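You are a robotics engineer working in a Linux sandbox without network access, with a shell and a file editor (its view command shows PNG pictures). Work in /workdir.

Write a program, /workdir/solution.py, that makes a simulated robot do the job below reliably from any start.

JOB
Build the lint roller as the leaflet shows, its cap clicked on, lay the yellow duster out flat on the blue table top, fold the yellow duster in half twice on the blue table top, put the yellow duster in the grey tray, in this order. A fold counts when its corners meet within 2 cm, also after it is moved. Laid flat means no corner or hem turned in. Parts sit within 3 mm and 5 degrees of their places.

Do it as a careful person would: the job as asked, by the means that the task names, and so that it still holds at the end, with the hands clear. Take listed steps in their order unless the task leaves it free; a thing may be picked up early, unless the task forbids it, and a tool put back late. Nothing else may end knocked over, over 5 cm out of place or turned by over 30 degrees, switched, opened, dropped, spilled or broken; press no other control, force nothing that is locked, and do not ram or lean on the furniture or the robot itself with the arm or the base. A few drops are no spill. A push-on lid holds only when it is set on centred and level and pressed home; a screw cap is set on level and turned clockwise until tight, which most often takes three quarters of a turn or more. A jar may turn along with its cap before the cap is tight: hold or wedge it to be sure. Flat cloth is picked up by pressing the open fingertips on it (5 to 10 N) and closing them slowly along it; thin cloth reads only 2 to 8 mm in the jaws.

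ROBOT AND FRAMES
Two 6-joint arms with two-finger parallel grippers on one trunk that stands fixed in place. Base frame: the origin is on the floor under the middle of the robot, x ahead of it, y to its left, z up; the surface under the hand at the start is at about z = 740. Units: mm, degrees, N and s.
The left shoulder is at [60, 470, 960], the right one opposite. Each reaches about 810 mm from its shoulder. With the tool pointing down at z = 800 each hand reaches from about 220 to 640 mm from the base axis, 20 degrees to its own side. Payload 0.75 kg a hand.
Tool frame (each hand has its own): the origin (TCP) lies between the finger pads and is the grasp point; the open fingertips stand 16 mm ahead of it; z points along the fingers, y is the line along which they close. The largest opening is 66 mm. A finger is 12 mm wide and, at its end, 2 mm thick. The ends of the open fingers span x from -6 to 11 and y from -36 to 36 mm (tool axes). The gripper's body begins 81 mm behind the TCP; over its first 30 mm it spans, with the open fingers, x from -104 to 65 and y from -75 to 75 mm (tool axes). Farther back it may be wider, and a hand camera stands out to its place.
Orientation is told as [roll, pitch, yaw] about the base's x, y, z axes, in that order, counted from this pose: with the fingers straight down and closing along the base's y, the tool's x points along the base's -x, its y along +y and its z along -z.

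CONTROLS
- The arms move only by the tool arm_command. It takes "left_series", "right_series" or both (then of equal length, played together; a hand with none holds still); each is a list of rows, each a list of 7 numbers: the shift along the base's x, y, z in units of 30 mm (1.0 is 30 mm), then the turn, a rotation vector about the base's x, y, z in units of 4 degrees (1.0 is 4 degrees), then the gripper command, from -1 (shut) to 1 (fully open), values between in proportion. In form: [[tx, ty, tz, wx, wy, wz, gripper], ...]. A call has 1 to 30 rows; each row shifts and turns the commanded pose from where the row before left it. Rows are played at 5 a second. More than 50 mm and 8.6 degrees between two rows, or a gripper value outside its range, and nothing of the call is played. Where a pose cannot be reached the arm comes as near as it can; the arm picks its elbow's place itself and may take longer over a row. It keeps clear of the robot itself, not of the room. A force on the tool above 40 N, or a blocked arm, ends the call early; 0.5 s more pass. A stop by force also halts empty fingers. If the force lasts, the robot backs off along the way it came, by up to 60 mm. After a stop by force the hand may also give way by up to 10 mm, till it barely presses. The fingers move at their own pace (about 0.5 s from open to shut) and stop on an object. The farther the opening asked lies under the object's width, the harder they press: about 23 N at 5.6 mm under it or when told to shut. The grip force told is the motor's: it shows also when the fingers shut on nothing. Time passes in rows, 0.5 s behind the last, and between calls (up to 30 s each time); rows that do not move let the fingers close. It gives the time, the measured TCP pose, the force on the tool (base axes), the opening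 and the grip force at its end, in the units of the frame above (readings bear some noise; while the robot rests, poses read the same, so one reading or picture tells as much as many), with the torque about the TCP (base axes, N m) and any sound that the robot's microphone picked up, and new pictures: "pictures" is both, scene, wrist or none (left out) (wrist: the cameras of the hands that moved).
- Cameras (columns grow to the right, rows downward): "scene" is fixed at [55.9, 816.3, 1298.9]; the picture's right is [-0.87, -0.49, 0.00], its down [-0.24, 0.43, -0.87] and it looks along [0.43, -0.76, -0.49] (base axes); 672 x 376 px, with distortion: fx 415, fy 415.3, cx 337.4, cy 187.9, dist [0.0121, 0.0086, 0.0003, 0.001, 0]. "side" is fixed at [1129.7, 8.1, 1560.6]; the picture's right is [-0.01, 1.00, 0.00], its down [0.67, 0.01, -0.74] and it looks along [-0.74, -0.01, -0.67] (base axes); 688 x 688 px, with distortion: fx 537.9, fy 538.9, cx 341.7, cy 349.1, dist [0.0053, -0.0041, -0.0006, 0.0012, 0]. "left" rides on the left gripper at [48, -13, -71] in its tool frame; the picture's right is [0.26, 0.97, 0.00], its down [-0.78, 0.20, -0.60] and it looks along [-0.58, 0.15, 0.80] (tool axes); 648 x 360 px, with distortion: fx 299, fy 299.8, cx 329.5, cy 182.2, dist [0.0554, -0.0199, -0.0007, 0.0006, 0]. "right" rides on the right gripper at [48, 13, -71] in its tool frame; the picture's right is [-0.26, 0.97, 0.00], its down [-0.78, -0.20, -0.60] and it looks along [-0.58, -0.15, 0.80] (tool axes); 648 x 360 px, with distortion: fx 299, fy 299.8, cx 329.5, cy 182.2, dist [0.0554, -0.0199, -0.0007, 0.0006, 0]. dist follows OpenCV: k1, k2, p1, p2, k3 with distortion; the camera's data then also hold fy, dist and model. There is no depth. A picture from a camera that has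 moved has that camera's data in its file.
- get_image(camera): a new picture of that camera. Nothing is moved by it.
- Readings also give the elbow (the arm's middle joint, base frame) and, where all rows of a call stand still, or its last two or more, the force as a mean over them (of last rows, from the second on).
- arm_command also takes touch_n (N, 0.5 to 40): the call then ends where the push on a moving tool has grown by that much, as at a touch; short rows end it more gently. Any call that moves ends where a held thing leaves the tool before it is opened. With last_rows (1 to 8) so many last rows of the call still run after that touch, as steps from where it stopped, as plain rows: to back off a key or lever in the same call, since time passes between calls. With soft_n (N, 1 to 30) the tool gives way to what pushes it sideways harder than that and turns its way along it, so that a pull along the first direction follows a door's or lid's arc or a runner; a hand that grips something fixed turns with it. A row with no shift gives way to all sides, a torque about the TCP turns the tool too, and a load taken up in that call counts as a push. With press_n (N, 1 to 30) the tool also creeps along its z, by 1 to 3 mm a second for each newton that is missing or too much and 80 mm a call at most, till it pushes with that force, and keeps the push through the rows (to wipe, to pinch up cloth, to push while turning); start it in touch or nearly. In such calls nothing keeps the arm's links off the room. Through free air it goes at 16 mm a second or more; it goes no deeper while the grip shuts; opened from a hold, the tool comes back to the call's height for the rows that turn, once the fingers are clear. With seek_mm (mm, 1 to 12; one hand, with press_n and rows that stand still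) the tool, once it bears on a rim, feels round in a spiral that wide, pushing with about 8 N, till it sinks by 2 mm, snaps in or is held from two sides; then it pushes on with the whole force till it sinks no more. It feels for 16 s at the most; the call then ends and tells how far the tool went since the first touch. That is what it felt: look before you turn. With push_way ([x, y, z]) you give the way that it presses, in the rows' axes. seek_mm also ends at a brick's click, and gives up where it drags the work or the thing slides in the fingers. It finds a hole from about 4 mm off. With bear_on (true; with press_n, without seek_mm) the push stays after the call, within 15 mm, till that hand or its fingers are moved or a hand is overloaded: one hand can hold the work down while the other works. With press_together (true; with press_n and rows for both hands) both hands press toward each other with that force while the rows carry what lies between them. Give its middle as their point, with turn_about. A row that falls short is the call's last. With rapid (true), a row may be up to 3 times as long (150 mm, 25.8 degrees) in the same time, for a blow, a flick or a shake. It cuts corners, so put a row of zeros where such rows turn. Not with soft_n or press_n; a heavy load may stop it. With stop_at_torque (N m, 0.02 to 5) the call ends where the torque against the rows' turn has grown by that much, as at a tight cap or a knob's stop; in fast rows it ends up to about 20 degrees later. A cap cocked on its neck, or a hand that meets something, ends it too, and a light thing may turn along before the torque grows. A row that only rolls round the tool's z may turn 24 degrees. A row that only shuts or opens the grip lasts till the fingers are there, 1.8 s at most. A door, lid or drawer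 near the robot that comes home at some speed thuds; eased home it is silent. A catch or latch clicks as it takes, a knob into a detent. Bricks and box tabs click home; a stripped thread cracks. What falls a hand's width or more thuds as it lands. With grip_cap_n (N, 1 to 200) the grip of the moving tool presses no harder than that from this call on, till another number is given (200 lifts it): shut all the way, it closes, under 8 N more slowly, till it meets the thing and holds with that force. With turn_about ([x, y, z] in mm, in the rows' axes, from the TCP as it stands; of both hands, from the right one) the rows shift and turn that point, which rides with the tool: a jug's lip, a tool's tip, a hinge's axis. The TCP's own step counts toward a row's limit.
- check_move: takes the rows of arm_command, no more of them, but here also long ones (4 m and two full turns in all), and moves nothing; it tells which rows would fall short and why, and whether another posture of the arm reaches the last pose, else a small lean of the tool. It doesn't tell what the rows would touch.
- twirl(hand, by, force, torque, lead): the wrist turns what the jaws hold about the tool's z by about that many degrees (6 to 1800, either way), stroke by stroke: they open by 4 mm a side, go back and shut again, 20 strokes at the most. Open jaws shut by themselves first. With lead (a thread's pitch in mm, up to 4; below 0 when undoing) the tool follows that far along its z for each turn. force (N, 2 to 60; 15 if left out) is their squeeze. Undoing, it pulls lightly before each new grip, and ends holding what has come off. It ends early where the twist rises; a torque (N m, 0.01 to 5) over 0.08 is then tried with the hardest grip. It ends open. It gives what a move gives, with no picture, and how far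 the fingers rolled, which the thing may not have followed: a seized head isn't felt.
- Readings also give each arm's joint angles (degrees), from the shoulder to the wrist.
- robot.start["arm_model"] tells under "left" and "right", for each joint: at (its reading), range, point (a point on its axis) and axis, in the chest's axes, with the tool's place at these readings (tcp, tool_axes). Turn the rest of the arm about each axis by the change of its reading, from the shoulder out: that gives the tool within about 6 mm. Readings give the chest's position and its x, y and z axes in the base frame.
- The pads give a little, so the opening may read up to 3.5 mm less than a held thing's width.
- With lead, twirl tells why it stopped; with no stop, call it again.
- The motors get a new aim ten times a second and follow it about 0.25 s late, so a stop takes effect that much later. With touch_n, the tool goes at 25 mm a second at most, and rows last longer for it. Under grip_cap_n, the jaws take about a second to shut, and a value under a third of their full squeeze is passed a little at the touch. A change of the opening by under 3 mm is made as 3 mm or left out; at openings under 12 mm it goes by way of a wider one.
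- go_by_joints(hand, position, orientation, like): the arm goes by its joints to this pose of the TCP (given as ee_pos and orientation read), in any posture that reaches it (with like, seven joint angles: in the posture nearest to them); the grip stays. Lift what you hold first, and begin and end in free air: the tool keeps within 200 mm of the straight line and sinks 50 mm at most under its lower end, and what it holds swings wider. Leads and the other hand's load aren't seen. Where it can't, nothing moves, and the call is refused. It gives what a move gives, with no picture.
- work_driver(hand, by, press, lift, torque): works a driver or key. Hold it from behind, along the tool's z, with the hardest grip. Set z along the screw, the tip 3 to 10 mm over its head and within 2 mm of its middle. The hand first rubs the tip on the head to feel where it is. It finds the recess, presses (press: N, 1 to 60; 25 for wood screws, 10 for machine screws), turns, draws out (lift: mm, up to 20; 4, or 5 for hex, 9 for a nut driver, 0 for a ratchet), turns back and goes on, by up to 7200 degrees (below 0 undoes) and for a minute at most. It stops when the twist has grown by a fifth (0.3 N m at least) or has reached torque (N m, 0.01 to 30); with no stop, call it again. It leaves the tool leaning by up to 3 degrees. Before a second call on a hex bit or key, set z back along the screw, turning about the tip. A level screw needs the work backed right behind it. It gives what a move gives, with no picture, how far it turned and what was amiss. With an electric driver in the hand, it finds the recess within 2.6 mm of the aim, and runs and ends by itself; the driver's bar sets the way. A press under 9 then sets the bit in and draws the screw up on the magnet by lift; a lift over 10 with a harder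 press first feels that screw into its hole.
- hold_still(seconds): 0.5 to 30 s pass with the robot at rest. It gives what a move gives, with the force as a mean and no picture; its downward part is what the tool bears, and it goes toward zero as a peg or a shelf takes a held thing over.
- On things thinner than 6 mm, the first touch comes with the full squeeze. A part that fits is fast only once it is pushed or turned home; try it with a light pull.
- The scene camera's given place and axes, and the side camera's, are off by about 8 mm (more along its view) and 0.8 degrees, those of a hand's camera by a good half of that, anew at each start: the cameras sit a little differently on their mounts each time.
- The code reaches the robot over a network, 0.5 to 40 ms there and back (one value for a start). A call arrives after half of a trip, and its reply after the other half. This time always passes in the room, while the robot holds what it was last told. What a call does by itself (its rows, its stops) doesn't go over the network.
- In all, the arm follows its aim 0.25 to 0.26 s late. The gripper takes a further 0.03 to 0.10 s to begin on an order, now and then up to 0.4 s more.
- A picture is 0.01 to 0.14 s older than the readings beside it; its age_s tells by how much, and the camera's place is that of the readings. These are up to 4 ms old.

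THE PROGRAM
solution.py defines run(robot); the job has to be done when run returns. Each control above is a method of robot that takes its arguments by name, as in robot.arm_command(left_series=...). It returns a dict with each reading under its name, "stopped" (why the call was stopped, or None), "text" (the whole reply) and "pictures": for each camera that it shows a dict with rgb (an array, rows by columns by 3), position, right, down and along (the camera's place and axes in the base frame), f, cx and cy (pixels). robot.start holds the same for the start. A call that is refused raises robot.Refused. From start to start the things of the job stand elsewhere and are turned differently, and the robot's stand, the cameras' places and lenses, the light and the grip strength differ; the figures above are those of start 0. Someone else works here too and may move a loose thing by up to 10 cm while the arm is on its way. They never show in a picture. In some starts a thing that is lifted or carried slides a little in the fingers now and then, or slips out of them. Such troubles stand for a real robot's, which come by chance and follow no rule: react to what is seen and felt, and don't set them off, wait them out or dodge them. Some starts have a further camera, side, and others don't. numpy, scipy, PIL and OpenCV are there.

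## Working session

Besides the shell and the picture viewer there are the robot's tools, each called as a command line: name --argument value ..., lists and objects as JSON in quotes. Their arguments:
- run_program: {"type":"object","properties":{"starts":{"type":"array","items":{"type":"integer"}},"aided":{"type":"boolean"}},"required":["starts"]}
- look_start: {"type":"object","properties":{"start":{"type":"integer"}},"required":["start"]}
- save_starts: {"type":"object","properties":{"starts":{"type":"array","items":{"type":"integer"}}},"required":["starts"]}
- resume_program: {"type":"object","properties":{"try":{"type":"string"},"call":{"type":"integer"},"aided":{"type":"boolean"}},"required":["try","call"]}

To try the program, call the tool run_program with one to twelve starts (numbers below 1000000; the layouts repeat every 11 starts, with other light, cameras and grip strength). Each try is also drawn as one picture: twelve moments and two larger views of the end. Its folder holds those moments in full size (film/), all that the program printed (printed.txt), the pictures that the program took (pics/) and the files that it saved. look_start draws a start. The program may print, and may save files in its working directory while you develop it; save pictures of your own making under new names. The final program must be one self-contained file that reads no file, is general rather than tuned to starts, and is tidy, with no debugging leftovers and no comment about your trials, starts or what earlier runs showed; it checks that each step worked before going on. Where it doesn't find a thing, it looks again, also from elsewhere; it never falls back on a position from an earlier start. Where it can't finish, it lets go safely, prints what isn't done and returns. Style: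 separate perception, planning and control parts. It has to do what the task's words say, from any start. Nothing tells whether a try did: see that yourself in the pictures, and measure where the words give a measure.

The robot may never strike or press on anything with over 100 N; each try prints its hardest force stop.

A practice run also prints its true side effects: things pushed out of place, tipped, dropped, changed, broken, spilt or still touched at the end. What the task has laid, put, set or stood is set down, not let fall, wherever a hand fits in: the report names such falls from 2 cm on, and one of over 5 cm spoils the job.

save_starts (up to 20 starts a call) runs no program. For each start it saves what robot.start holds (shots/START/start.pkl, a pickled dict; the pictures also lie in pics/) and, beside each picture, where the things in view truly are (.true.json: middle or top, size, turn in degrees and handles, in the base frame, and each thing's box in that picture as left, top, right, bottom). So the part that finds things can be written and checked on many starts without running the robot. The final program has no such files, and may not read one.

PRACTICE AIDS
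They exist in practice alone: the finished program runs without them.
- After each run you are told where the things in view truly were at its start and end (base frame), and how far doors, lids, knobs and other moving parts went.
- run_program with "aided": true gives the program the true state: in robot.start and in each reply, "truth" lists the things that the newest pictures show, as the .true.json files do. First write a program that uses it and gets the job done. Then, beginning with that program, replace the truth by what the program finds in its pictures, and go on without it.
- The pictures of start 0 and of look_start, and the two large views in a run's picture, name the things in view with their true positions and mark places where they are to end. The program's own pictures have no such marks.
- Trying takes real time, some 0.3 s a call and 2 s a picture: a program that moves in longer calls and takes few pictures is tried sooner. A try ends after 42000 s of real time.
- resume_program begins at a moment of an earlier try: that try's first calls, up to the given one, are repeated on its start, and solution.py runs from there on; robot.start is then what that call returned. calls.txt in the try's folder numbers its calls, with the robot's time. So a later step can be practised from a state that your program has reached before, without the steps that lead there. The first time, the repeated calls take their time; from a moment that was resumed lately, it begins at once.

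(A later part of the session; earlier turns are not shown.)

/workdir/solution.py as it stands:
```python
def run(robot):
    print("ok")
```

```bash
cd /workdir; cp final_38000.py solution.py; cat src/i_duster.py
```

```text
# ======================================================================================
# The job: handling the duster
# ======================================================================================

PRESS = {"press_n": 8, "push_way": [0.0, 0.0, -1.0]}
FIRM_PRESS = {**PRESS, "press_n": 14}
# While they press, the fingertips creep away from the shoulder by about this much for each newton.
CREEP = 0.55
# Once they slide, they creep by this share of that again.
SLIDING_CREEP = 0.7


def stop(x, y, z, azimuth=0.0, lean=0.0):
    return Pose(np.array([x, y, z], float), tool_axes(azimuth, lean))


def gaze(rig, hand, targets, distance, azimuth):
    """Views of those points of the table that the hand can look at."""
    views = []
    for target in targets:
        pose = plan_gaze(rig.scene, rig.arms[hand], target, distance, azimuth)
        if pose is None: note('no gaze',hand,target) #D
        if pose is not None:
            rig.travel(hand, pose, opening=OPEN)
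            views.append(rig.look(hand))
            views[-1].mask(rig.scene.blocks())
    return views


def look_over(rig, hand, targets, azimuth, z=CLOTH_Z):
    """The duster's silhouette, from views of the targets or else of the whole table."""
    if rig.time_left() < 0:
        raise Failure("the time is up")
    views = gaze(rig, hand, targets, 400, azimuth)
    cloth = Silhouette(views, *CLOTH_AREA, 2.0, z)
    if cloth.area < 3000:
        views += gaze(rig, hand, [(x, -SIDES[hand] * y) for y in (0, 350) for x in (260, 400, 540)], 400, azimuth)
        cloth = Silhouette(views, *CLOTH_AREA, 2.0, z)
    show(cloth,'over') #D
    if cloth.area < 3000:
        raise Setback("the duster isn't in sight")
    return cloth


def holds_cloth(rig, hand):
    return rig.openings[hand] == SHUT and rig.width(hand) > 0.5


def check_hold(rig, hands=HANDS):
    if not all(holds_cloth(rig, hand) for hand in hands):
        note('LOST',[rig.width(h) for h in hands]) #D
        raise Setback("the duster has slipped out of the fingers")


def line_between(rig):
    return line_through({hand: rig.tips(hand) for hand in HANDS})


def creep(rig, hand, press):
    """How far a press on the table drives a hand's fingertips away from its shoulder."""
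    return at_height(CREEP * press["press_n"] * toward(rig.arms[hand].outward(rig.tips(hand))), 0)


def touch_down(rig, poses, rise=8):
    """Bring the fingertips from just above down on the cloth; from the given rise on, they feel their way."""
    poses = {hand: pose.shifted(rise * UP - creep(rig, hand, PRESS) / 2) for hand, pose in poses.items()}
    for more in (16, 4):
        rig.move_all({hand: pose.shifted(more * UP) for hand, pose in poses.items()}, 8, rest=0)
    for hand, pose in poses.items():
        rig.settle(hand, pose, 1.5, 3)
    rig.grip(poses, None, 8 + rise // 4, grip_cap_n=200, **PRESS)


def rolled(pose, by):
    """A pose turned about the level line that runs between its fingertips."""
    return tips_at(pose.to_world(TIPS), rot(by * unit(np.cross(pose.R[:, 1], UP))) @ pose.R)


def level(rig, hand):
    """Press firmly, and roll the hand until both its fingertips bear."""
    rig.play({hand: [rig.pose(hand).shifted(creep(rig, hand, PRESS) - creep(rig, hand, FIRM_PRESS))]}, 4, **FIRM_PRESS)
    roll = 0.0
    log=[] #D
    for _ in range(8):
        torque = rig.torque(hand) @ unit(np.cross(rig.pose(hand).R[:, 1], UP))
        log.append(f'{np.degrees(np.arcsin(rig.pose(hand).R[2,1])):.1f}:{torque*100:.0f}') #D
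        if abs(torque) < (0.16 if abs(roll) != 0.2 else 0.25):
            break
        roll = np.sign(torque) * (max(abs(roll) / 2, 0.2) if roll * torque < 0 else abs(roll) or 0.8)
        rig.play({hand: [rolled(rig.pose(hand), roll)]}, 2, **FIRM_PRESS)
    note('level',hand,' '.join(log)) #D


def gather(rig, paths, press=PRESS):
    """Close the pressing fingertips along the cloth while the hands follow their paths, and take the press off them."""
    paths = {hand: [pose.shifted(-min(k / 6, 1) * SLIDING_CREEP * creep(rig, hand, press)) for k, pose in enumerate(path, 1)]
             for hand, path in paths.items()}
    stopped = rig.play(paths, 0, SHUT, gradually=True, **press)
    rig.grip(paths, SHUT, 4 if stopped else 2)
    note('  gathered',[rig.width(h) for h in paths],[rig.tips(h) for h in paths]) #D
    unload(rig, paths, press)


def unload(rig, hands, press):
    """Raise pressing fingertips just off the table, without letting them slide as the arms relax."""
    places = {hand: rig.tips(hand) for hand in hands}
    for _ in range(4):
        rig.move_all({hand: rig.pose(hand).shifted(at_height(places[hand] - rig.tips(hand), 6) + creep(rig, hand, press) / 4)
                      for hand in hands}, rest=0)


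def pinch(rig, hand, pose):
    """Pinch up a pleat of cloth. Returns whether the fingers hold it."""
    rig.travel(hand, pose.shifted(45 * UP), opening=PINCH_OPENING)
    touch_down(rig, {hand: pose})
    a=rig.pose(hand); f=rig.force(hand)[2] #D
    gather(rig, {hand: [rig.pose(hand)] * 12})
    note('pinch',hand,pose.to_world(TIPS)[:2],'az',round(wrap(heading(pose.R[:,1])-90)),'lean',round(lean_of(pose)),a.p-pose.p,'F',f,'w',rig.width(hand)) #D
    return holds_cloth(rig, hand)


def take_tip(rig, hand, tip, way, azimuths=None, reach=60):
    """Look closely for a tip of the duster that points a given way, within some reach of a place, and pinch it."""
    arm = rig.arms[hand]
    outward = arm.outward(tip)
    for attempt in range(3):
        targets = [tip - 20 * way + ahead * toward(outward) for ahead in (-35, 35)]
        near = Silhouette(gaze(rig, hand, targets, 240, outward), tip - 120, tip + 120, 1.0)
        rim = near.rim[near.sure & (norm(near.rim - tip) < reach)]
        if not len(rim):
            show(near,'nothing') #D
            break
        tip = rim[(rim @ way).argmax()]
        pose = plan_pinch(rig.scene, arm, near, tip - 10 * attempt * way,
                          outward + np.arange(-110, 111, 10) if azimuths is None else azimuths)
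        show(near,'near',[tip]+([] if pose is None else [pose.to_world(TIPS+[0,y,0])[:2] for y in (-23,23)])) #D
        if pose is None:
            break
        if pinch(rig, hand, pose):
            return
    note('take_tip failed',hand) #D
    raise Setback("a tip of the duster can't be pinched")


def see_corner(rig, hand, guess, ways, **options):
    """Where a hand's camera shows a corner of the duster whose sides run two given ways."""
    corner = find_corner(rig.look(hand, **options), guess, ways)
    note('  corner',hand,guess,corner) #D
    if corner is None:
        raise Setback("a corner of the duster doesn't show")
    return corner


def stance_at(rig, hand, edge, inward, layers, azimuth, lean=0):
    pose = plan_edge_grip(rig.scene, rig.arms[hand], edge, inward, layers, azimuth, lean)
    if pose is None:
        raise Setback("there is no room to take the duster's edge")
    return pose


def draw_ahead(rig, line, inward):
    """Slide an edge away from the robot's base until the hands can take it. Returns by how much."""
    shift = too_near_by(line) * inward
    if norm(shift) > 8:
        poses = {hand: stance_at(rig, hand, line.end(hand) + DRAW_DEPTH * inward, inward, 1, line.azimuth(hand), line.lean(hand))
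                 for hand in HANDS}
        for hand in HANDS:
            rig.travel(hand, backed_off(poses[hand], 42), opening=PINCH_OPENING)
        touch_down(rig, poses)
        rig.move_all({hand: rig.pose(hand).shifted(at_height(shift + 10 * inward, 0)) for hand in HANDS}, 4, **PRESS)
        rig.move_all({hand: backed_off(rig.pose(hand), 50) for hand in HANDS}, 10)
        park(rig, ["left"])
        duster(rig,tag='drawn ahead') #D
    return shift


def take_corner(rig, hand, corner, line, inward, layers):
    """Take a corner of the edge that runs along a line, with a flap between the fingers.

    Returns the flap's length, or None if that doesn't show, and the corner's distance to the side.
    Only an upright finger gets under all the layers.
    """
    ways = inward, -SIDES[hand] * toward(line.angle)

    def plan():
        return stance_at(rig, hand, corner + MARGINS[layers][hand] * ways[1], inward, layers, line.azimuth(hand))

    rig.travel(hand, backed_off(plan(), 42), opening=EDGE_OPENINGS[layers])
    corner = see_corner(rig, hand, corner, ways)
    touch_down(rig, {hand: plan()}, 10)
    level(rig, hand)
    corner = see_corner(rig, hand, corner, ways, **FIRM_PRESS)
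    margin = (rig.tips(hand)[:2] - corner) @ ways[1]
    o0=(np.array(ways) @ (rig.tips(hand)[:2] + EDGE_OPENINGS[layers] / 2 * inward - corner)).round(1); t0=rig.tips(hand); duster(rig,tag=f'pressed {rig.tips(hand)}') #D
    gather(rig, {hand: scooping(rig.pose(hand), inward, layers)}, FIRM_PRESS)
    t1=rig.tips(hand) #D
    check_hold(rig, [hand])
    # The right hand comes first, and then leans away for both.
    axes = tool_axes(line.azimuth(hand), sum(map(line.lean, HANDS)) * (hand == "right"))
    rig.lead({hand: [Pose(at_height(rig.tips(hand)[:2] - 4 * inward, TABLE_Z + 7), axes)]}, 4)
    red = find_line(rig.look(hand), rig.tips(hand)[:2], inward, np.arange(18, 54, 0.5), CLOTH_Z + 2 * layers)
    tips=rig.tips(hand)[:2]; c=duster(rig,tag=f'shut {rig.tips(hand)}'); note('  =FLAP',hand,o0,'seen',red and round(LINE_SPACING-red),LAST[0],'w',rig.width(hand),'h',round(rig.tips(hand)[2]-740),'moved',(np.array(ways)@(t1-t0)[:2]).round(),'rel',[np.r_[np.array(ways)@(p[:2]-tips),p[2]-rig.tips(hand)[2]].round().tolist() for p in c if norm(p[:2]-tips)<70]) #D
    return None if red is None else LINE_SPACING - red, margin


def take_edge(rig, ends, layers):
    """Take the duster's near edge at both its ends. Returns the line that the hands hold, their flaps and their margins."""
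    edge = line_through(ends)
    inward = toward(edge.angle - 90)
    shift = draw_ahead(rig, grip_line(ends, MARGINS[layers]), inward)
    line = grip_line(ends, MARGINS[layers]).shifted(shift)
    flaps, margins = {}, {}
    flaps["right"], margins["right"] = take_corner(rig, "right", ends["right"] + shift, line, inward, layers)
    # Raising a flap draws the edge's other end along.
    drawn = rig.tips("right")[:2] - line.end("right") - FLAPS[layers] * inward - 8 * toward(line.angle)
    flaps["left"], margins["left"] = take_corner(rig, "left", ends["left"] + shift + drawn, line, inward, layers)
    span = CLOTH_SIZE / layers - sum(margins.values()) - 4 * layers
    return Line(line_between(rig).centre, edge.angle, span), flaps, margins


def sweep_off(rig, hands, way, opening, length, floor=TABLE_Z):
    """Let go of the standing flaps, and sweep them down over a length along a way."""
    starts = {hand: Pose(at_height(rig.tips(hand), floor + SWEEP_HEIGHT), rig.pose(hand).R) for hand in hands}
    rig.move_all({hand: rig.pose(hand).shifted(at_height(opening / 2 * way, 0)) for hand in hands}, 3,
                 rest=0, opening=opening, gradually=True)
    for ahead in opening / 2 + np.arange(10, length + 1, 10):
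        rig.lead({hand: [starts[hand].shifted(at_height(ahead * way, 0))] for hand in hands}, 4, rest=0)
    rig.move_all({hand: rig.pose(hand).shifted(50 * UP) for hand in hands}, 10, rest=0)


def release(rig, hands, opening=PINCH_OPENING):
    """Open the fingers slowly and draw them off the cloth."""
    rig.grip(hands, opening, 1 + int(opening / 6.5), gradually=True)
    rig.move_all({hand: backed_off(rig.pose(hand), 80) for hand in hands}, 12)


def bring_to_height(rig, hands, height):
    rig.lead({hand: [Pose(at_height(rig.tips(hand), TABLE_Z + height), rig.pose(hand).R)] for hand in hands}, 15)


def clear_hands(rig):
    """Set down what the hands still hold of the duster, and take them out of the way."""
    holding_hands = [hand for hand in HANDS if holds_cloth(rig, hand)]
    if holding_hands:
        bring_to_height(rig, holding_hands, 45)
        release(rig, holding_hands)
    park(rig, sorted(HANDS, key=lambda hand: -rig.tips(hand)[2]))


def tauten(rig, most):
    """Move the hands apart until the cloth pulls at them. Returns the span at which it is just straight."""
    pulls = []
    while line_between(rig).span < most:
        along = at_height(toward(line_between(rig).angle), 0)
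        rig.play({hand: [rig.pose(hand).shifted(4 * side * along)] for hand, side in SIDES.items()}, 0)
        check_hold(rig)
        pulls.append((rig.force("right") - rig.force("left")) @ along / 2)
        if len(pulls) > 2 and pulls[-1] > min(pulls[1:]) + 3 or len(pulls) > 60:
            break
    note('  pulls',round(line_between(rig).span),np.array(pulls[-12:])) #D
    return line_between(rig).span - 6


# ======================================================================================
# The job: spreading the duster
# ======================================================================================

class Spreading:
    """Brings the duster from a heap to lie flat.

    The tail of a cloth that was hung up and then drawn out along the table is one of its corners,
    and the hem across from one that is held straight hangs free. So each grip leads to a better one.
    """

    # The hands' azimuths under each grip. The second one untwists the corner that the left hand holds.
    BY_TIPS = {"left": -25, "right": 25}
    BY_CORNERS = {"left": -135, "right": 25}
    BY_HEM = {"left": -90, "right": 90}

    def __init__(self, rig):
        self.rig = rig
        self.ground = plan_ground(rig.scene)
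        self.near, self.middle = max(self.ground.near, EASY_NEAR) - 14, self.ground.middle
        self.azimuths = self.BY_TIPS

    def both(self, *places, tilt=0):
        """Lead both hands through places: how far from the near side, at which height, how far apart."""
        def stop_for(hand, x, z, span):
            across, rise = span * toward(tilt)
            return stop(self.near + x, self.middle + SIDES[hand] * across / 2, TABLE_Z + z + (0.35 - SIDES[hand] / 2) * rise,
                        self.azimuths[hand], leans_apart(span)[0] if self.azimuths == self.BY_HEM else 0)

        places = np.vstack([places[:1]] + [np.linspace(a, b, 4)[1:] for a, b in zip(places, places[1:])])
        stops = {hand: [stop_for(hand, *place) for place in places] for hand in HANDS}
        stops["left"] = [given_room(self.rig.scene, self.rig.arms["left"], place, np.array([0, -1, 0]))
                         for place in stops["left"]]
        self.rig.lead(stops)
        check_hold(self.rig)

    def hang_up(self):
        """Lift the duster clear of the table and straighten it between the hands. Returns their span."""
        span = np.clip(line_between(self.rig).span - 15, 210, 290 if self.azimuths == self.BY_HEM else 230)
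        bring_to_height(self.rig, HANDS, 140)
        self.both((150, 280, span), (150, 390, span))
        span=tauten(self.rig, 375); duster(self.rig,tag=f'taut {span:.0f}'); return span #D
        return tauten(self.rig, 375)

    def look(self, *aheads):
        return look_over(self.rig, "right", [(self.near + ahead, self.middle - 20) for ahead in aheads], 15)

    def take_heap(self):
        """Take the duster by the right hand at the first of its tips that can be pinched."""
        for turn in (0, 60, -60, 130, -130):
            heap = self.look(70, 210, 350)
            way = toward(self.rig.arms["right"].outward(heap.centre()) + 180 + turn)
            tip, reach = heap.tip(way), 60
            if heap.area > CLOTH_SIZE ** 2 / 3.5:
                # Hung up by a corner, an open duster would roll up into a rope.
                tip, reach = max(heap.rim[np.abs(norm(heap.rim - tip) - 115) < 5], key=way.dot), 15
            try:
                return take_tip(self.rig, "right", tip, way, reach=reach)
            except Setback:
                continue
        raise Setback("the duster can't be picked up")

    def draw_out(self):
        """Draw the duster out to the right by the right hand, and give its tail to the left hand."""
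        rig, x, y = self.rig, self.near + 110, max(self.middle, -90)
        # A thick pleat holds several layers, and less of the duster hangs from it.
        for length in (270, 160, 60) if rig.width("right") < 4.8 else (190, 110, 40):
            bring_to_height(rig, ["right"], 210)
            rig.lead({"right": [stop(x, y, 1130, 50), stop(x, y + 90, 1240, 55)]}, 35, rest=4)
            duster(rig,tag='hang') #D
            rig.lead({"right": [stop(x, y + 150, 1205, 55), stop(x, y + 60, 1060, 50), stop(x, y - 0.4 * length, 920, 45),
                                stop(x, y - length, 830, 45)]})
            duster(rig,tag=f'drawn {length}') #D
            check_hold(rig, ["right"])
            strip = look_over(rig, "left", [(x, y + 160), (x, y + 20)], -80)
            hold = rig.tips("right")[:2]
            tail = strip.rim[(norm(strip.rim - hold) * (strip.rim[:, 1] > hold[1])).argmax()]
            try:
                return take_tip(rig, "left", tail, unit(tail - hold))
            except Setback:
                park(rig, ["left"])
        raise Setback("the duster's tail can't be pinched")

    def take_tail(self, span):
        """Draw the duster out toward the robot and give its tail to the right hand."""
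        slack = np.clip(span - 60, 220, 280)
        self.both((350, 375, span), (320, 290, span), (195, 135, span), (90, 60, slack), (34, 18, slack))
        duster(self.rig,tag='toward') #D
        release(self.rig, ["right"])
        take_tip(self.rig, "right", self.look(170, 310).tip(toward(-10)), toward(-10))
        self.azimuths = self.BY_CORNERS

    def lay_free_hem(self, span):
        """Lay the lower part of the duster out on the near side, and let go of it."""
        if self.azimuths == self.BY_CORNERS:
            # Tilted, the duster lets its turned-in sides fall open.
            self.both((150, 390, span - 8), tilt=32)
            self.rig.grip(HANDS, None, 3)
            self.both((150, 390, span))
        self.both((-5, 355, span), (10, 335, span), (110, 295, span), (190, 262, span), (290, 165, span),
                  (280, 100, 250), (260, 22, 250))
        duster(self.rig,tag='away') #D
        release(self.rig, HANDS)
        park(self.rig, ["left"])

    def near_tips(self, cloth):
        tips = {hand: cloth.tip(toward(180 - 45 * side)) for hand, side in SIDES.items()}
        note('area',round(cloth.area/350**2,2),' hem',*tips.values(),round(line_through(tips).span)) #D
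        if not 270 < line_through(tips).span < 385 or cloth.area < CLOTH_SIZE ** 2 / 3:
            raise Setback("the duster's hem doesn't lie open")
        return tips

    def take_hem(self, tips):
        """Pinch the duster's two near corners."""
        line = line_through(tips)
        for hand in HANDS[::-1]:
            take_tip(self.rig, hand, tips[hand], toward(line.angle + 90 - 45 * SIDES[hand]), np.array([line.inward(hand)]))
        self.azimuths = self.BY_HEM

    def lay_flat(self, tips):
        """Take the near hem by its very edge, lift the duster, and lay it out toward the robot."""
        rig = self.rig
        span = take_edge(rig, tips, 1)[0].span
        self.azimuths = self.BY_HEM
        bring_to_height(rig, HANDS, 140)
        nearer = max(EASY_NEAR - self.ground.near, 0)
        self.both((150, 280, span), (150, 400, span), *[(ahead - nearer, height, span) for ahead, height in (
            (375, 368), (385, 336), (377, 315), (335, 275), (215, 135), (120, 58), (65, 25))])
        # Near the robot's base, the hands lean away from it.
        rig.lead({hand: [Pose(np.array([self.ground.near + FLAPS[1], self.middle + side * span / 2, TABLE_Z + SWEEP_HEIGHT]),
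                              rot([0, 0.65 * nearer, 0]) @ tool_axes(-90 * side, 0))] for hand, side in SIDES.items()}, 10)
        duster(rig,tag='laid') #D
        sweep_off(rig, HANDS, toward(180), 26, 30)
        rig.move_all({hand: rig.pose(hand).shifted([50, 0, 30]) for hand in HANDS}, rest=0)
        park(rig, ["left"])

    def is_flat(self, cloth):
        corners = cloth.corners()
        cut, stray = rim_faults(cloth, corners)
        duster(self.rig,tag=f'FLAT? sides {sides_of(corners)} cut {cut:.1f} stray {stray:.1f} area {cloth.area/350**2:.3f}') #D
        return np.abs(sides_of(corners) - CLOTH_SIZE - 3).max() < 13 and cut < 12 and stray < 9

    def run(self):
        """Returns the middle of the flat duster."""
        self.take_heap()
        self.draw_out()
        self.take_tail(self.hang_up())
        patience = 4
        while patience > 0:
            span, patience = self.hang_up(), patience - 1
            if span > 355:
                self.take_tail(span)
                continue
            self.lay_free_hem(span)
            tips = self.near_tips(self.look(80, 210))
            if abs(line_through(tips).span - CLOTH_SIZE) < 13:
                patience += 0.7
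                self.lay_flat(tips)
                cloth = self.look(40, 175, 310)
                if self.is_flat(cloth):
                    return cloth.centre()
                tips = self.near_tips(cloth)
            self.take_hem(tips)
        raise Setback("the duster doesn't come to lie flat")
```

```bash
cd /workdir; cat src/d_cloth.py; cat src/f_control.py
```

```text
# ======================================================================================
# Perception: the duster
# ======================================================================================

CLOTH_SIZE = 350.0
CLOTH_Z = TABLE_Z + 1.5
CLOTH_AREA = (150, -660), (790, 440)
# Red lines divide the duster into six strips each way.
LINE_SPACING = CLOTH_SIZE / 6


class Silhouette:
    """Where the views show the duster over the table; what any of them shows bare is left out."""

    def __init__(self, views, low, high, pitch, z=CLOTH_Z):
        grid = level_grid(low, high, z, pitch)
        self.low, self.pitch = grid[0, 0, :2], pitch
        cloth, bare = np.zeros((2, *grid.shape[:2]), np.float32)
        for view in views:
            pixels, yellow = view.project(grid), view.colours["yellow"]
            cloth = np.maximum(cloth, view.sample(yellow * view.free, pixels))
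            bare = np.maximum(bare, view.sample((1 - yellow) * view.free * np.maximum(
                view.colours["table"], view.colours["lit"]), pixels))
        mask = cv2.morphologyEx(((cloth > 0.5) & (bare < 0.5)).astype(np.uint8), cv2.MORPH_OPEN, np.ones((2, 2)))
        contours = cv2.findContours(mask, cv2.RETR_EXTERNAL, cv2.CHAIN_APPROX_NONE)[0]
        contour = max(contours, key=cv2.contourArea, default=np.zeros((1, 1, 2), np.int32))
        self.mask = cv2.drawContours(np.zeros_like(mask), [contour], 0, 1, -1)
        self.depth = pitch * (cv2.distanceTransform(self.mask, cv2.DIST_L2, 5) - 0.5)
        self.area = pitch ** 2 * cv2.contourArea(contour)
        columns, rows = contour[:, 0].T
        self.rim = grid[rows, columns, :2]
        # Where the rim has no bare table next to it, the duster may go on out of sight.
        size = 2 * int(np.ceil(5 / pitch)) + 1
        self.sure = cv2.dilate(bare, np.ones((size, size), np.uint8))[rows, columns] > 0.5
        self.views,self.grid=views,grid #D

    def inside(self, points):
        """How far the points lie within the rim."""
        cells = ((points - self.low) / self.pitch).astype(np.float32).reshape(len(points), -1, 2)
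        return cv2.remap(self.depth, cells[..., 1], cells[..., 0], cv2.INTER_LINEAR).reshape(points.shape[:-1])

    def centre(self):
        return self.low + self.pitch * np.argwhere(self.mask).mean(0)

    def tip(self, way):
        """The point of the rim that lies farthest along a direction."""
        return self.rim[(self.rim @ way).argmax()]

    def corners(self):
        """The corners, counterclockwise, of the four straight lines that fit the rim best."""
        corners = cv2.boxPoints(cv2.minAreaRect(self.rim.astype(np.float32))).astype(float)
        corners = corners[np.argsort([heading(corner - corners.mean(0)) for corner in corners])]
        for reach in (25, 10, 5):
            lines = []
            for a, b in zip(corners, np.roll(corners, -1, 0)):
                share = (self.rim - a) @ (b - a) / norm(b - a) ** 2
                points = self.rim[self.sure & (distance_to_segment(self.rim, a, b) < reach) & (np.abs(share - 0.5) < 0.46)]
                points = points if len(points) > 10 else np.array([a, b])
                dx, dy, x, y = cv2.fitLine(points.astype(np.float32), cv2.DIST_HUBER, 1.0, 0.01, 0.01).ravel()
                lines.append([dy, -dx, dx * y - dy * x])
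            meets = np.cross(np.roll(lines, 1, 0), lines)
            if np.abs(meets[:, 2]).min() < 0.5:
                break
            corners = meets[:, :2] / meets[:, 2:]
        return corners


def sides_of(corners):
    return norm(np.roll(corners, -1, 0) - corners)


def rim_faults(silhouette, corners):
    """How far the worst corner is cut off, and how far the rim strays from the sides between the corners."""
    rim = silhouette.rim[silhouette.sure]
    stray = np.min([distance_to_segment(rim, a, b) for a, b in zip(corners, np.roll(corners, -1, 0))], 0)
    return max(norm(rim - corner).min() for corner in corners), np.percentile(stray, 99)


def side_along(corners, direction):
    """The side of a rectangle, as a vector, that points most nearly in a direction."""
    return max(np.roll(corners, -1, 0) - corners, key=lambda side: unit(side) @ direction)


def corner_of(corners, direction):
    """The corner of a rectangle that lies farthest along a direction, and the ways in which its sides run from it."""
    corner, after, _, before = np.roll(corners, -(corners @ direction).argmax(), 0)
    return corner, (unit(after - corner), unit(before - corner))


def cloth_pixels(view, place, azimuth, alongs, acrosses, z):
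    """The pixels of a grid on the cloth round a place: rows along the azimuth, columns across it."""
    points = place + alongs[:, None, None] * toward(azimuth) + acrosses[:, None] * toward(azimuth + 90)
    return view.project(np.insert(points, 2, z, 2))


def find_edge(view, place, azimuth, z):
    """How far from a place, along the azimuth, the duster begins; None if that doesn't show."""
    alongs = np.arange(-45, 20, 0.5)
    pixels = cloth_pixels(view, place, azimuth, alongs, np.arange(-12.0, 13), z)
    yellow = view.colours["yellow"] * np.maximum(view.free, view.colours["lit"])
    steps = view.sample(yellow - (1 - yellow) * np.maximum(view.free, view.colours["table"]), pixels).mean(1)
    edge = np.cumsum(steps).argmin()
    return alongs[edge] if steps[:edge].sum() < -5 and steps[edge:].sum() > 10 else None


def find_corner(view, guess, ways, z=CLOTH_Z + 2):
    """The duster's corner near a guessed place, from which its sides run two given ways; None if it doesn't show."""
    def fit(start):
        edges = [find_edge(view, start + 12 * a + 16 * b, heading(a), z) for a, b in (ways, ways[::-1])]
        return None if None in edges else start + sum((12 + edge) * way for edge, way in zip(edges, ways))

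    for shift in sorted(product((0, 22, -22), repeat=2), key=norm):
        corner = fit(guess + np.array(shift) @ ways)
        if corner is not None:
            better = fit(corner)
            return corner if better is None else better
    return None


def unevenness(view, corner, ways, margin, z):
    """How clearly a hem or a pleat shows in the plain square at the duster's corner, more than a margin within its edges."""
    spans = np.arange(0.0, 55)
    pixels = view.project(np.insert(corner + spans[:, None, None] * ways[0] + spans[:, None] * ways[1], 2, z, 2))
    green = np.log(view.sample(view.smooth[..., 1], pixels) + 8)
    ridges = np.abs(cv2.GaussianBlur(green, (0, 0), 3.5) - cv2.GaussianBlur(green, (0, 0), 1))
    ridges *= cv2.erode(view.sample(view.free.astype(np.float32), pixels), np.ones((13, 13)))
    ridges = np.sort(ridges[margin:41, margin:41], None)
    return ridges[-20:].mean() - 2 * np.median(ridges)


def find_line(view, place, way, alongs, z=CLOTH_Z):
    """At which of some distances from a place a red line crosses a given way on the duster; None if none shows."""
    redness = np.log((view.smooth[..., 0] + 8) / (view.smooth[..., 1] + 8))
    pixels = [np.hstack([cloth_pixels(view, place, heading(way), alongs + side + more, np.arange(-24.0, 25, 1 + more // 50), z)
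                         for more in (0, LINE_SPACING)]) for side in (0, -5, 5)]
    here, *beside = (view.sample(redness, p) for p in pixels)
    weight = np.min([view.sample(view.colours["yellow"] * view.free, p) for p in pixels], 0)
    ridge = (here - 0.25 * np.min(beside, 0) - 0.75 * np.max(beside, 0)) * weight
    strength = np.convolve(ridge.sum(1) / np.maximum(weight.sum(1), 10), np.ones(5) / 5, "same")
    LAST[0]=round(strength.max(),3) #D
    return alongs[strength.argmax()] if strength.max() > 0.02 else None


# ======================================================================================
# Control
# ======================================================================================

# The real time, in seconds, that the job may take.
TIME_LIMIT = 38000


class Rig:
    """Moves the hands to true poses and takes their pictures.

    Every move starts from where the tool is read to be, so the joints' lag never adds up.
    """

    # How far the command of each joint must turn back before friction lets the joint follow.
    DEAD_BAND = np.array([0.6, 0.9, 0.9, 0.1, 0.1, 0.1])

    def __init__(self, robot):
        self.robot, self.reply = robot, robot.start
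        self.arms = {hand: Arm(hand) for hand in HANDS}
        self.openings = {hand: OPEN if self.width(hand) > 60 else SHUT for hand in HANDS}
        self.ways = {hand: np.zeros(6) for hand in HANDS}
        self.held = dict.fromkeys(HANDS)
        self.heard = []
        self.scene = Scene()
        self.deadline = time.time() + TIME_LIMIT

    def time_left(self):
        return self.deadline - time.time()

    def pose(self, hand):
        return self.arms[hand].corrected(*self.arms[hand].reading(self.reply))

    def tips(self, hand):
        return self.pose(hand).to_world(TIPS)

    def width(self, hand):
        return self.reply[hand + "_grip_width"]

    def force(self, hand):
        return np.array(self.reply.get(hand + "_mean force", self.reply[hand + "_force"]))

    def torque(self, hand):
        return np.array(self.reply[hand + "_ft_torque"])

    def _rows(self, hand, path, count, opening, gradually):
        arm = self.arms[hand]
        angles = [arm.joints(pose) - arm.offsets for pose in [self.pose(hand)] + list(path)]
        told, first_ways, turning = [arm.pose(angles[0])], self.ways[hand], angles[0]
        for q in angles[1:]:
            moved = np.abs(q - turning) > 0.04
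            self.ways[hand] = np.where(moved, np.sign(q - turning), self.ways[hand])
            turning = np.where(moved, q, turning)
            told.append(arm.pose(q + (self.ways[hand] - first_ways) * self.DEAD_BAND / 2))
        told += told[-1:] * (count - len(path))
        last = self.openings[hand] = self.openings[hand] if opening is None else opening
        first = np.clip(self.width(hand), SHUT, OPEN) if gradually else last
        return np.array([np.r_[(b.p - a.p) / 30, rotvec(b.R @ a.R.T) / 4, width / 33 - 1]
                         for a, b, width in zip(told, told[1:], np.linspace(first, last, count))])

    def play(self, paths, rest=1, opening=None, gradually=False, **options):
        """Lead the hands along their paths, one pose a row. Returns why it was stopped, if it was.

        The fingers go to the opening at once, or gradually over all the rows.
        """
        count = max(map(len, paths.values())) + rest
        rows = {hand: self._rows(hand, path, count, opening, gradually) for hand, path in paths.items()}
        # Rows that are longer than the robot takes are split.
        parts = 1 + int(max(max(norm(r[:, :3]).max() / 1.62, norm(r[:, 3:6]).max() / 2.1) for r in rows.values()))
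        rows = {hand: np.repeat(r / np.r_[[parts] * 6, 1], parts, 0).tolist() for hand, r in rows.items()}
        for first in range(0, count * parts, 30):
            series = {hand + "_series": r[first:first + 30] for hand, r in rows.items()}
            self.reply = self.robot.arm_command(**series, **options)
            self.heard.append(str(self.reply.get("heard", "")))
            if self.reply["stopped"]:
                break
        self.scene.arms = {hand: arm.capsules(self.pose(hand)) for hand, arm in self.arms.items()}
        return self.reply["stopped"]

    def move_all(self, goals, pace=40.0, **options):
        return self.play({hand: straight(self.pose(hand), goal, pace) for hand, goal in goals.items()}, **options)

    def move(self, hand, goal, pace=40.0, **options):
        return self.move_all({hand: goal}, pace, **options)

    def shift(self, hand, by, **options):
        return self.move(hand, self.pose(hand).shifted(by), **options)

    def grip(self, hands, opening, rest=2, **options):
        return self.play(dict.fromkeys(hands, []), rest, opening, **options)

    def travel(self, hand, goal, **options):
        """Go to a pose that may be far off, clear of the things on the table. Returns why it was stopped, if it was."""
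        arm, held = self.arms[hand], self.held[hand]
        points = hand_points(arm, self.width(hand), held)
        for _ in range(3):
            path = plan_route(self.scene, arm, self.pose(hand), goal, points, 28.0 if held else 38.0)
            stopped = self.play({hand: path}, **options)
            if stopped or norm(self.pose(hand).p - goal.p) < 35:
                break
            note('travel short',hand,self.pose(hand).p,goal.p) #D
        return stopped

    def lead(self, stops, pace=25.0, **options):
        """Lead the tips of one or both hands in step through their stops."""
        paths = plan_lead(self.arms, {hand: self.pose(hand) for hand in stops}, stops, pace)
        r=self.play(paths, **options) #D
        for h in stops: #D
            if norm(self.tips(h)-stops[h][-1].p)>22: note('SHORT',h,self.tips(h),stops[h][-1].p) #D
        return r #D
        return self.play(paths, **options)

    def settle(self, hand, goal, within=1.0, tries=8):
        """Take up the joints' friction until the tool is at the goal."""
        for _ in range(tries):
            step = self.pose(hand).step_to(goal)
            if norm(step[:3]) < within and norm(step[3:]) < within:
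                return
            self.move(hand, goal, rest=0)

    def look(self, hand, **options):
        """A picture of the hand's camera, once the arm is at rest."""
        self.play({hand: []}, pictures="wrist", **options)
        return View(self.arms[hand], self.reply["pictures"][hand], self.reply)
```

```bash
cd /workdir; sed -n 150,544p src/e_planning.py
```

```text
    "cover": Hold((2, 0, 6), 40.0, 54.4, 16, (38, 44, 50)),
}
# The heights on the stand at which a part's foot clears everything, meets its guide and is seated,
# what guides it, and the tilt at which a sleeve is hooked over that guide.
Seat = namedtuple("Seat", "clear entry home guide tilt")
SEATS = {
    "ring": Seat(213.4, 213.4, 101.2, "handle", 0),
    "drum": Seat(213.4, 213.4, 113.2, "handle", 0),
    "roll": Seat(213.4, 201.2, 101.2, "drum", 12),
    "cap": Seat(213.4, 213.4, 201.8, "handle", 0),
    "cover": Seat(220.0, 204.5, 101.2, "roll", 0),
}
BACK_OFF = 75.0
HOVER = 25.0
# How far a tall part may slide down between the fingers on its way.
SLIP = 42


def holding(body, azimuth, lean):
    """The tool's pose that holds an upright part."""
    hold, axes = HOLDS[body.name], tool_axes(azimuth, lean)
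    return Pose(body.pose.p + hold.height * UP - axes @ hold.point, axes)


def carrying(held, place, azimuth):
    """The tool's pose that brings a held body to a place, with the fingers toward the azimuth."""
    axes = TOOL_DOWN @ turn_between(held.pose.R[:, 2], -UP)
    axes = turn_between(UP, place.R[:, 2]) @ rot([0, 0, azimuth + 90 - heading(axes[:, 1])]) @ axes
    return Pose(place.p - axes @ held.pose.p, axes)


def backed_off(pose, by=BACK_OFF):
    return pose.shifted(-by * pose.R[:, 2])


def on_stand(scene, height):
    return scene.bodies["stand"].pose.nudged([0, 0, height, 0, 0, 0])


def rate(scene, arm, poses, touched):
    """How well a row of poses suits the open hand, apart from the things it works on; below zero it doesn't."""
    leeway = min(arm.leeway(pose) for pose in poses)
    if leeway < 0:
        return leeway - 100
    points = hand_points(arm, OPEN)
    room = min(scene.room(arm, pose, points, touched) for pose in poses) - 4
    if room < 0:
        return room
    return 18 + min(room, 16) + 0.3 * min(leeway, 15) - 0.1 * abs(arm.joints(poses[0])[5])


def plan_placing(scene, arm, held):
    """The rating of the best azimuth at which to lower a held part onto the stand, and that azimuth."""
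    seat, options = SEATS[held.name], []
    built = ("stand", *PARTS[:PARTS.index(held.name)])
    for azimuth in range(-70, 31, 10):
        first, last = (carrying(held, on_stand(scene, height), azimuth) for height in (seat.clear + HOVER, seat.home))
        rating = rate(scene, arm, [last, backed_off(last), between(first, last, 0.5), first], built)
        options.append((rating - 0.1 * abs(azimuth + 15) * (rating > 0), azimuth))
    return max(options)


def plan_watching(scene, arm, azimuth):
    """A pose from which the other hand's camera sees across a hand that works at the stand toward the azimuth."""
    options, points = [], hand_points(arm, OPEN)
    for across, distance, lean in product(azimuth + np.arange(60, 121, 10), range(170, 330, 30), (45, 35)):
        place = scene.bodies["stand"].pose.p[:2] - distance * toward(across)
        pose = Pose(at_height(place, 980 + 0.02 * distance * (45 - lean)), tool_axes(across, lean))
        lack = min(arm.leeway(pose) - 4, 0) + min(scene.room(arm, pose, points) - 30, 0)
        options.append((10 * lack - abs(across - azimuth - 90) - 0.3 * distance, pose))
    return max(options, key=lambda option: option[0])[1]


def plan_grasp(scene, arm, body):
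    """The rating of the best pose in which to take a standing part to the stand, and that pose."""
    options, leans = [], HOLDS[body.name].leans
    for lean in leans:
        placing, _ = plan_placing(scene, arm, Body(body.name, holding(body, 0, lean).inverse() @ body.pose))
        for azimuth in np.arange(-136, 137, 8) + arm.outward(body.pose.p):
            grasp = holding(body, azimuth, lean)
            poses = [grasp, backed_off(grasp, BACK_OFF / 2), backed_off(grasp), grasp.shifted(70 * UP),
                     grasp.shifted(140 * UP)]
            rating = rate(scene, arm, poses, [body.name]) + 5 * min(placing, 0)
            options.append((rating - 0.3 * abs(lean - leans[0]) * (rating > 0), grasp))
    return max(options, key=lambda option: option[0])


# ======================================================================================
# Planning: looking at, pinching and leading the duster
# ======================================================================================

# The fingers hide most of a hand camera's picture; its clear band lies this far ahead of the tool's z.
BAND = 17
PINCH_OPENING = 44.0
LEANS = (0, 6, -6, 12, -12, 18, -18, 24, -24, 28, 32, 36, 40, 45)
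SIDES = {"left": 1, "right": -1}


def plan_gaze(scene, arm, target, distance, azimuth):
    """A pose whose camera has a point of the table in its clear band, from as straight above as it can."""
    options, points = [], hand_points(arm, OPEN)
    for slant, turn in product(range(0, 61, 5), (0, -25, 25, -50, 50)):
        axes = tool_axes(azimuth + turn, slant - BAND)
        camera = at_height(target, TABLE_Z) - distance * tool_axes(azimuth + turn, slant)[:, 2]
        options.append((slant + 0.6 * abs(turn), Pose(camera - axes @ arm.mount.p, axes)))
    for _, pose in sorted(options, key=lambda option: option[0]):
        if arm.at_ease(pose) and arm.leeway(pose) > 3 and scene.room(arm, pose, points) > 25:
            return pose
    return None


def suits(scene, arm, pose):
    """Whether the hand can come down to a pose on the table with its fingers open for a pinch."""
    skip = ["tray"] if scene.in_tray([pose.to_world(TIPS)], 50) else []
    poses = pose, pose.shifted(40 * UP)
    return (all(arm.at_ease(pose) and arm.leeway(pose) > 3 for pose in poses)
            and all(scene.room(arm, pose, hand_points(arm, PINCH_OPENING), skip) > 6 for pose in poses))


def plan_stance(scene, arm, place, azimuth, leans=LEANS):
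    """The tool's pose with the first of the leans at which both fingertips can stand at a place, or None."""
    poses = (tips_at(at_height(place, TABLE_Z), tool_axes(azimuth, lean)) for lean in leans)
    return next((pose for pose in poses if suits(scene, arm, pose)), None)


def lean_of(pose):
    return np.degrees(np.arccos(np.clip(-pose.R[2, 2], -1, 1)))


def plan_pinch(scene, arm, silhouette, tip, azimuths):
    """The tool's pose that pinches the cloth as near to a tip of it as there is room for, or None.

    Both fingertips are to stand on the cloth; where it is narrow, they may stand astride of it.
    """
    offsets = np.moveaxis(np.mgrid[-70:71:2.0, -70:71:2.0], 0, -1).reshape(-1, 2)
    costs = []
    for azimuth in azimuths:
        feet = np.array([x * toward(azimuth) + y * (PINCH_OPENING / 2 + 1) * toward(azimuth + 90)
                         for y in (0, -1, 1) for x in (-4, 4)])
        depths = silhouette.inside(tip + offsets[:, None] + feet)
        margin, astride = depths.min(1), np.where(depths[:, :2].min(1) > 5, 50, np.inf)
        costs.append(norm(offsets) + np.where(margin < 2, astride, 4 * np.maximum(6 - margin, 0)))
    turns = np.abs(np.subtract.outer(azimuths, azimuths))
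    costs = np.array(costs) + 0.03 * np.abs(azimuths - np.mean(azimuths))[:, None]
    best_cost, best = np.inf, None
    for _ in range(150):
        turn, spot = np.unravel_index(costs.argmin(), costs.shape)
        if costs[turn, spot] >= best_cost:
            break
        pose = plan_stance(scene, arm, tip + offsets[spot], azimuths[turn])
        if pose is not None and costs[turn, spot] + 0.25 * lean_of(pose) < best_cost:
            best_cost, best = costs[turn, spot] + 0.25 * lean_of(pose), pose
        costs[np.ix_(turns[turn] < 15, norm(offsets - offsets[spot]) < 5)] = np.inf
    return best


def within_reach(arm, point, axes):
    """The tool's pose with its tips at a point, tipped outward from the axes no more than the reach asks."""
    side = at_height(toward(arm.outward(point) - 90), 0)
    low, high = 0.0, 85 - lean_of(Pose(point, axes))
    if arm.at_ease(tips_at(point, axes)):
        return tips_at(point, axes)
    for _ in range(9):
        tilt = (low + high) / 2
        low, high = (low, tilt) if arm.at_ease(tips_at(point, rot(tilt * side) @ axes)) else (tilt, high)
    return tips_at(point, rot(high * side) @ axes)


def given_room(scene, arm, stop, way):
    """A stop of the shut fingers, moved along a way by as little as keeps the hand clear of the things on the table."""
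    scene, points = copy(scene), hand_points(arm, 4)
    scene.arms = {}
    return max((stop.shifted(by * way) for by in range(0, 61, 10)),
               key=lambda moved: min(scene.room(arm, within_reach(arm, *moved), points), 18) - 0.05 * norm(moved.p - stop.p))


def plan_lead(arms, starts, stops, pace):
    """Paths on which the hands' tips go in step from stop to stop; a stop is a pose of the tips."""
    fine = {hand: [starts[hand]] for hand in stops}
    lasts = {hand: Pose(starts[hand].to_world(TIPS), starts[hand].R) for hand in stops}
    for goals in zip(*stops.values()):
        goals = dict(zip(stops, goals))
        count = max(len(straight(lasts[hand], goals[hand], 4, 1)) for hand in stops)
        for hand, share in product(stops, np.arange(1, count + 1) / count):
            fine[hand].append(within_reach(arms[hand], *between(lasts[hand], goals[hand], share)))
        lasts = goals
    steps = np.array([[a.step_to(b) for a, b in zip(path, path[1:])] for path in fine.values()])
    rows = np.r_[0, np.cumsum(np.maximum(norm(steps[..., :3]) / pace, norm(steps[..., 3:]) / 5.5).max(0))]
    picked = np.interp(np.linspace(0, rows[-1], int(rows[-1]) + 2)[1:], rows, np.arange(len(rows)))
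    return {hand: [between(path[int(k)], path[int(np.ceil(k))], k % 1) for k in picked] for hand, path in fine.items()}


# The free square of the table: the x of its near side and the y of its middle.
Ground = namedtuple("Ground", "near middle")
# From this x on, an upright hand that lays a hem down stays clear of the robot's base.
EASY_NEAR = 240


def plan_ground(scene):
    """The square beside the tray that leaves the most room to the tray, the other things and the table's edge."""
    first = scene.tray.p[1] + (TRAY_SIZE + CLOTH_SIZE) / 2
    square = box_points((0, CLOTH_SIZE), (-CLOTH_SIZE / 2, CLOTH_SIZE / 2), (CLOTH_Z, CLOTH_Z))

    def crowding(ground):
        others = scene.distance(square + [*ground, 0], ["tray"]).min()
        return ((40 - ground.middle + first) ** 2 + 2 * max(35 - others, 0) ** 2 + max(EASY_NEAR - ground.near, 0) ** 2
                + 4 * max(scene.front + 25 - ground.near, 0) ** 2)

    return min((Ground(near, first + gap) for near in range(206, 281, 2) for gap in range(14, 39, 2)), key=crowding)


class Line(namedtuple("Line", "centre angle span")):
    """A level line between the hands: its middle, its heading from the right hand to the left, and its length."""

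    def end(self, hand):
        return self.centre + SIDES[hand] * self.span / 2 * toward(self.angle)

    def shifted(self, by):
        return self._replace(centre=self.centre + by)

    def inward(self, hand):
        return self.angle + 90 * (1 + SIDES[hand])

    def azimuth(self, hand):
        """On a long line the hands face each other; on a short one they stand back to back."""
        return self.inward(hand) + 180 * (self.span < CLOTH_SIZE / 2)

    def lean(self, hand):
        """The lean at which a hand keeps clear of the other."""
        return 0 if self.span > CLOTH_SIZE / 2 else {"left": -10, "right": -8}[hand]

    def stops(self, way, steps):
        """For both hands, a stop for each step: a shift along the way and a height over the table."""
        return {hand: [Pose(at_height(self.end(hand) + shift * way, TABLE_Z + height),
                            tool_axes(self.azimuth(hand), self.lean(hand))) for shift, height in steps] for hand in HANDS}


def leans_apart(span):
    """The leans that keep two hands apart that face each other over a span."""
    return [lean for lean in LEANS if toward(lean) @ [115, -112] < span / 2 - 32] or LEANS[-1:]


def line_through(ends):
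    left, right = (ends[hand][:2] for hand in HANDS)
    return Line((left + right) / 2, heading(left - right), norm(left - right))


# The thickness of the cloth under a pressing fingertip.
LAYER = 0.95
# The duster is carried by a flap along an edge: its width for one layer, for two and for four.
FLAPS = {1: 28.0, 2: 35.0, 4: 44.0}
EDGE_OPENINGS = {1: 44.0, 2: 48.0, 4: 58.0}
# How far from the corners the hands take an edge of the open duster and the end of the strip, whose fold is on the right.
MARGINS = {1: {"left": 13, "right": 18}, 2: {"left": 30, "right": 24}}
# The least x of an edge that a hand can take; a nearer one is first drawn ahead from so far within the duster.
NEAREST_EDGE = 278.0
DRAW_DEPTH = 120.0
# Before they carry the near edge over, the hands draw it back to this x. The higher they hold it, the nearer the far edge comes.
DRAW_BACK = 185.0
FAR_EDGES = {110: 480, 150: 448, 190: 410}
# The outer layer falls behind in the second fold, so the first leaves it this much ahead at the end that is carried.
STAGGER = 4.0
# A flap is swept down at this height over the table.
SWEEP_HEIGHT = 11.0
# In the tray, the folded duster is slid as if its edges could pass the outside of the walls by this much.
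CRAMP = 8.0


def ease_of(scene, arms, stops, apart=True):
    """How well both hands get through their stops: the least of their room and leeway, and their arms' distance."""
    worst = np.inf
    for places in zip(*stops.values()):
        poses = {hand: within_reach(arms[hand], *place) for hand, place in zip(stops, places)}
        scene.arms = {hand: arms[hand].capsules(pose) for hand, pose in poses.items() if apart}
        for (hand, pose), place in zip(poses.items(), places):
            arm, tipped = arms[hand], norm(rotvec(pose.R @ place.R.T))
            worst = min(worst, scene.room(arm, pose, hand_points(arm, 10)[::3]) - 8, 2 * arm.leeway(pose) - 6, 60 - tipped)
    return worst


def heeled(way, angle):
    """The turn by an angle that raises the fingertip which stands ahead along a way."""
    return rot(angle * at_height(toward(heading(way) - 90), 0))


def step_tilt(layers, inward, opening):
    """The turn that lets the inner fingertip stand on some layers of cloth while the outer one is on the table."""
    return heeled(inward, np.degrees(np.arcsin(LAYER * layers / max(opening, 10 + 2 * layers))))


def edge_stance(edge, inward, layers, azimuth, lean):
    """The tool's pose with one fingertip a flap's width within an edge of the duster and the other on the table outside."""
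    return tips_at(at_height(edge + (FLAPS[layers] - EDGE_OPENINGS[layers] / 2) * inward, TABLE_Z),
                   step_tilt(layers / 2, inward, EDGE_OPENINGS[layers]) @ tool_axes(azimuth, lean))


def scooping(start, inward, layers):
    """The poses on which the outer fingertip slides along the table, as the fingers shut evenly, up to the inner one."""
    first = EDGE_OPENINGS[layers]
    axes = step_tilt(layers, inward, first).T @ start.R
    return [tips_at(start.to_world(TIPS) + at_height((first - opening) * 0.58 * inward, 0),
                    step_tilt(layers, inward, opening) @ axes) for opening in np.linspace(first, 0, int(first / 2.3))[1:]]


def end_of(corners, way):
    """The two corners of a rectangle that lie farthest along a way, by the hand on whose side they lie."""
    return dict(zip(HANDS, sorted(corners[np.argsort(corners @ way)[2:]], key=lambda corner: -corner[1])))


def grip_line(ends, margins):
    """The line between the points at which the hands take an edge with given ends."""
    along = toward(line_through(ends).angle)
    return line_through({hand: ends[hand] - side * margins[hand] * along for hand, side in SIDES.items()})


def plan_edge_grip(scene, arm, edge, inward, layers, azimuth, lean=0):
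    """The pose, as near as can be to a given lean, in which a hand can take a point of the duster's edge; or None."""
    scene = copy(scene)
    scene.arms = {}
    poses = (edge_stance(edge, inward, layers, azimuth, lean + more) for more in LEANS)
    return next((pose for pose in poses if suits(scene, arm, pose)), None)


def too_near_by(line):
    return max(NEAREST_EDGE - min(line.end(hand)[0] for hand in HANDS), 0)


def landing_line(ends, flaps, margins, span):
    """Where to set down a carried edge so that its corners come to lie on the ends of the far edge."""
    way = toward(line_through(ends).angle - 90)
    line = line_through({hand: ends[hand] - flaps[hand] * way for hand in HANDS})
    # Where the right end is a fold, only the corners on the left have to meet.
    spare = np.clip(line.span - span - sum(margins.values()), 0, 12)
    inset = margins["left"] + (spare / 2 + STAGGER if span > CLOTH_SIZE / 2 else 0)
    return Line(line.end("left") - (inset + span / 2) * toward(line.angle), line.angle, span)


def plan_draw_back(scene, arms, line, way):
    """The least height at which to draw a held edge back so that it can be laid on the far edge, and the ease of that."""
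    scene, options = copy(scene), []
    scene.arms = {}
    for height, far in FAR_EDGES.items():
        steps = [((x - line.centre[0]) / way[0], z) for x, z in ((DRAW_BACK, height), (far - 35, 11), (far + 10, 11))]
        options.append((height, min(ease_of(scene, arms, line.stops(way, steps), False), 0)))
    return max(options, key=lambda option: option[1])


def can_fold_strip(scene, arms, centre, way):
    """Whether a strip that lies along a way, give or take a little, can be taken at its near end and carried over."""
    scene, across = copy(scene), toward(heading(way) + 90)
    scene.arms = {}
    for miss in product((-7, 7), repeat=2):
        ends = {hand: centre + miss - CLOTH_SIZE / 2 * way + side * CLOTH_SIZE / 4 * across for hand, side in SIDES.items()}
        line = grip_line(ends, MARGINS[2])
        line = line.shifted(too_near_by(line) * way)
        if not all(suits(scene, arms[hand], edge_stance(line.end(hand), way, 2, line.azimuth(hand), 0)) for hand in HANDS):
            return False
    return plan_draw_back(scene, arms, line, way)[1] > -8


def pinwheel(start, goal, grips):
    """The stops on which two fingertips turn the strip from one line to another, each at a corner that leads."""
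    lines = [Line(*(a + share * (b - a) for a, b in zip(start, goal))) for share in np.linspace(0, 1, 10)]
    return {hand: [Pose(at_height(line.centre + side * (grips[0] * toward(line.angle) + grips[1] * toward(line.angle + 90)),
                                  TABLE_Z + 3), tool_axes(line.angle - 180, 0)) for line in lines]
            for hand, side in SIDES.items()}


def plan_turn(scene, arms, strip):
    """Where to turn the strip so that it can be folded again, and the hands' stops on the way there; or None."""
    scene, options = copy(scene), []
    for angle, x, y in product(range(168, 193, 6), range(390, 470, 10), range(-115, -10, 10)):
        goal = Line(np.array([x, y]), angle, CLOTH_SIZE)
        cloth = goal.centre + np.array([CLOTH_SIZE / 2 * (a * toward(angle) + b * toward(angle + 90))
                                        for a in (-1, 0, 1) for b in np.linspace(-0.5, 0.5, 7)])
        gap = min(scene.distance(np.insert(cloth, 2, CLOTH_Z, 1)).min(), cloth[:, 0].min() - scene.front + 30)
        options.append((max(20 - gap, 0) ** 2 + norm(goal.centre - [415, -55]) + 2 * abs(angle - 180), goal))
    best = -np.inf, None
    for _, goal in sorted(options, key=lambda option: option[0])[:20]:
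        if can_fold_strip(scene, arms, goal.centre, toward(goal.angle + 180)):
            for grips in ((115, 65), (100, 60)):
                stops = pinwheel(strip, goal, grips)
                best = max(best, (ease_of(scene, arms, stops), (goal.centre, stops)), key=lambda pair: pair[0])
                LAST[0]=max(best[0],-999) #D
                if best[0] > 0:
                    return best[1]
    return best[1]


def squaring(corners, middle, way):
    """The stops on which a hand slides the folded duster along a way until it is a little cramped in the tray's corner."""
    heel, sides = corner_of(corners, -way)
    goal = middle + (TRAY_SIZE - CLOTH_SIZE + 2 * CRAMP) / 2 ** 0.5 * way
    return [Pose(at_height(place + 148 * along, TRAY_FLOOR + 5), tool_axes(heading(-along), 0))
            for place, along in ((heel, unit(sum(sides))), (goal, way))]
```

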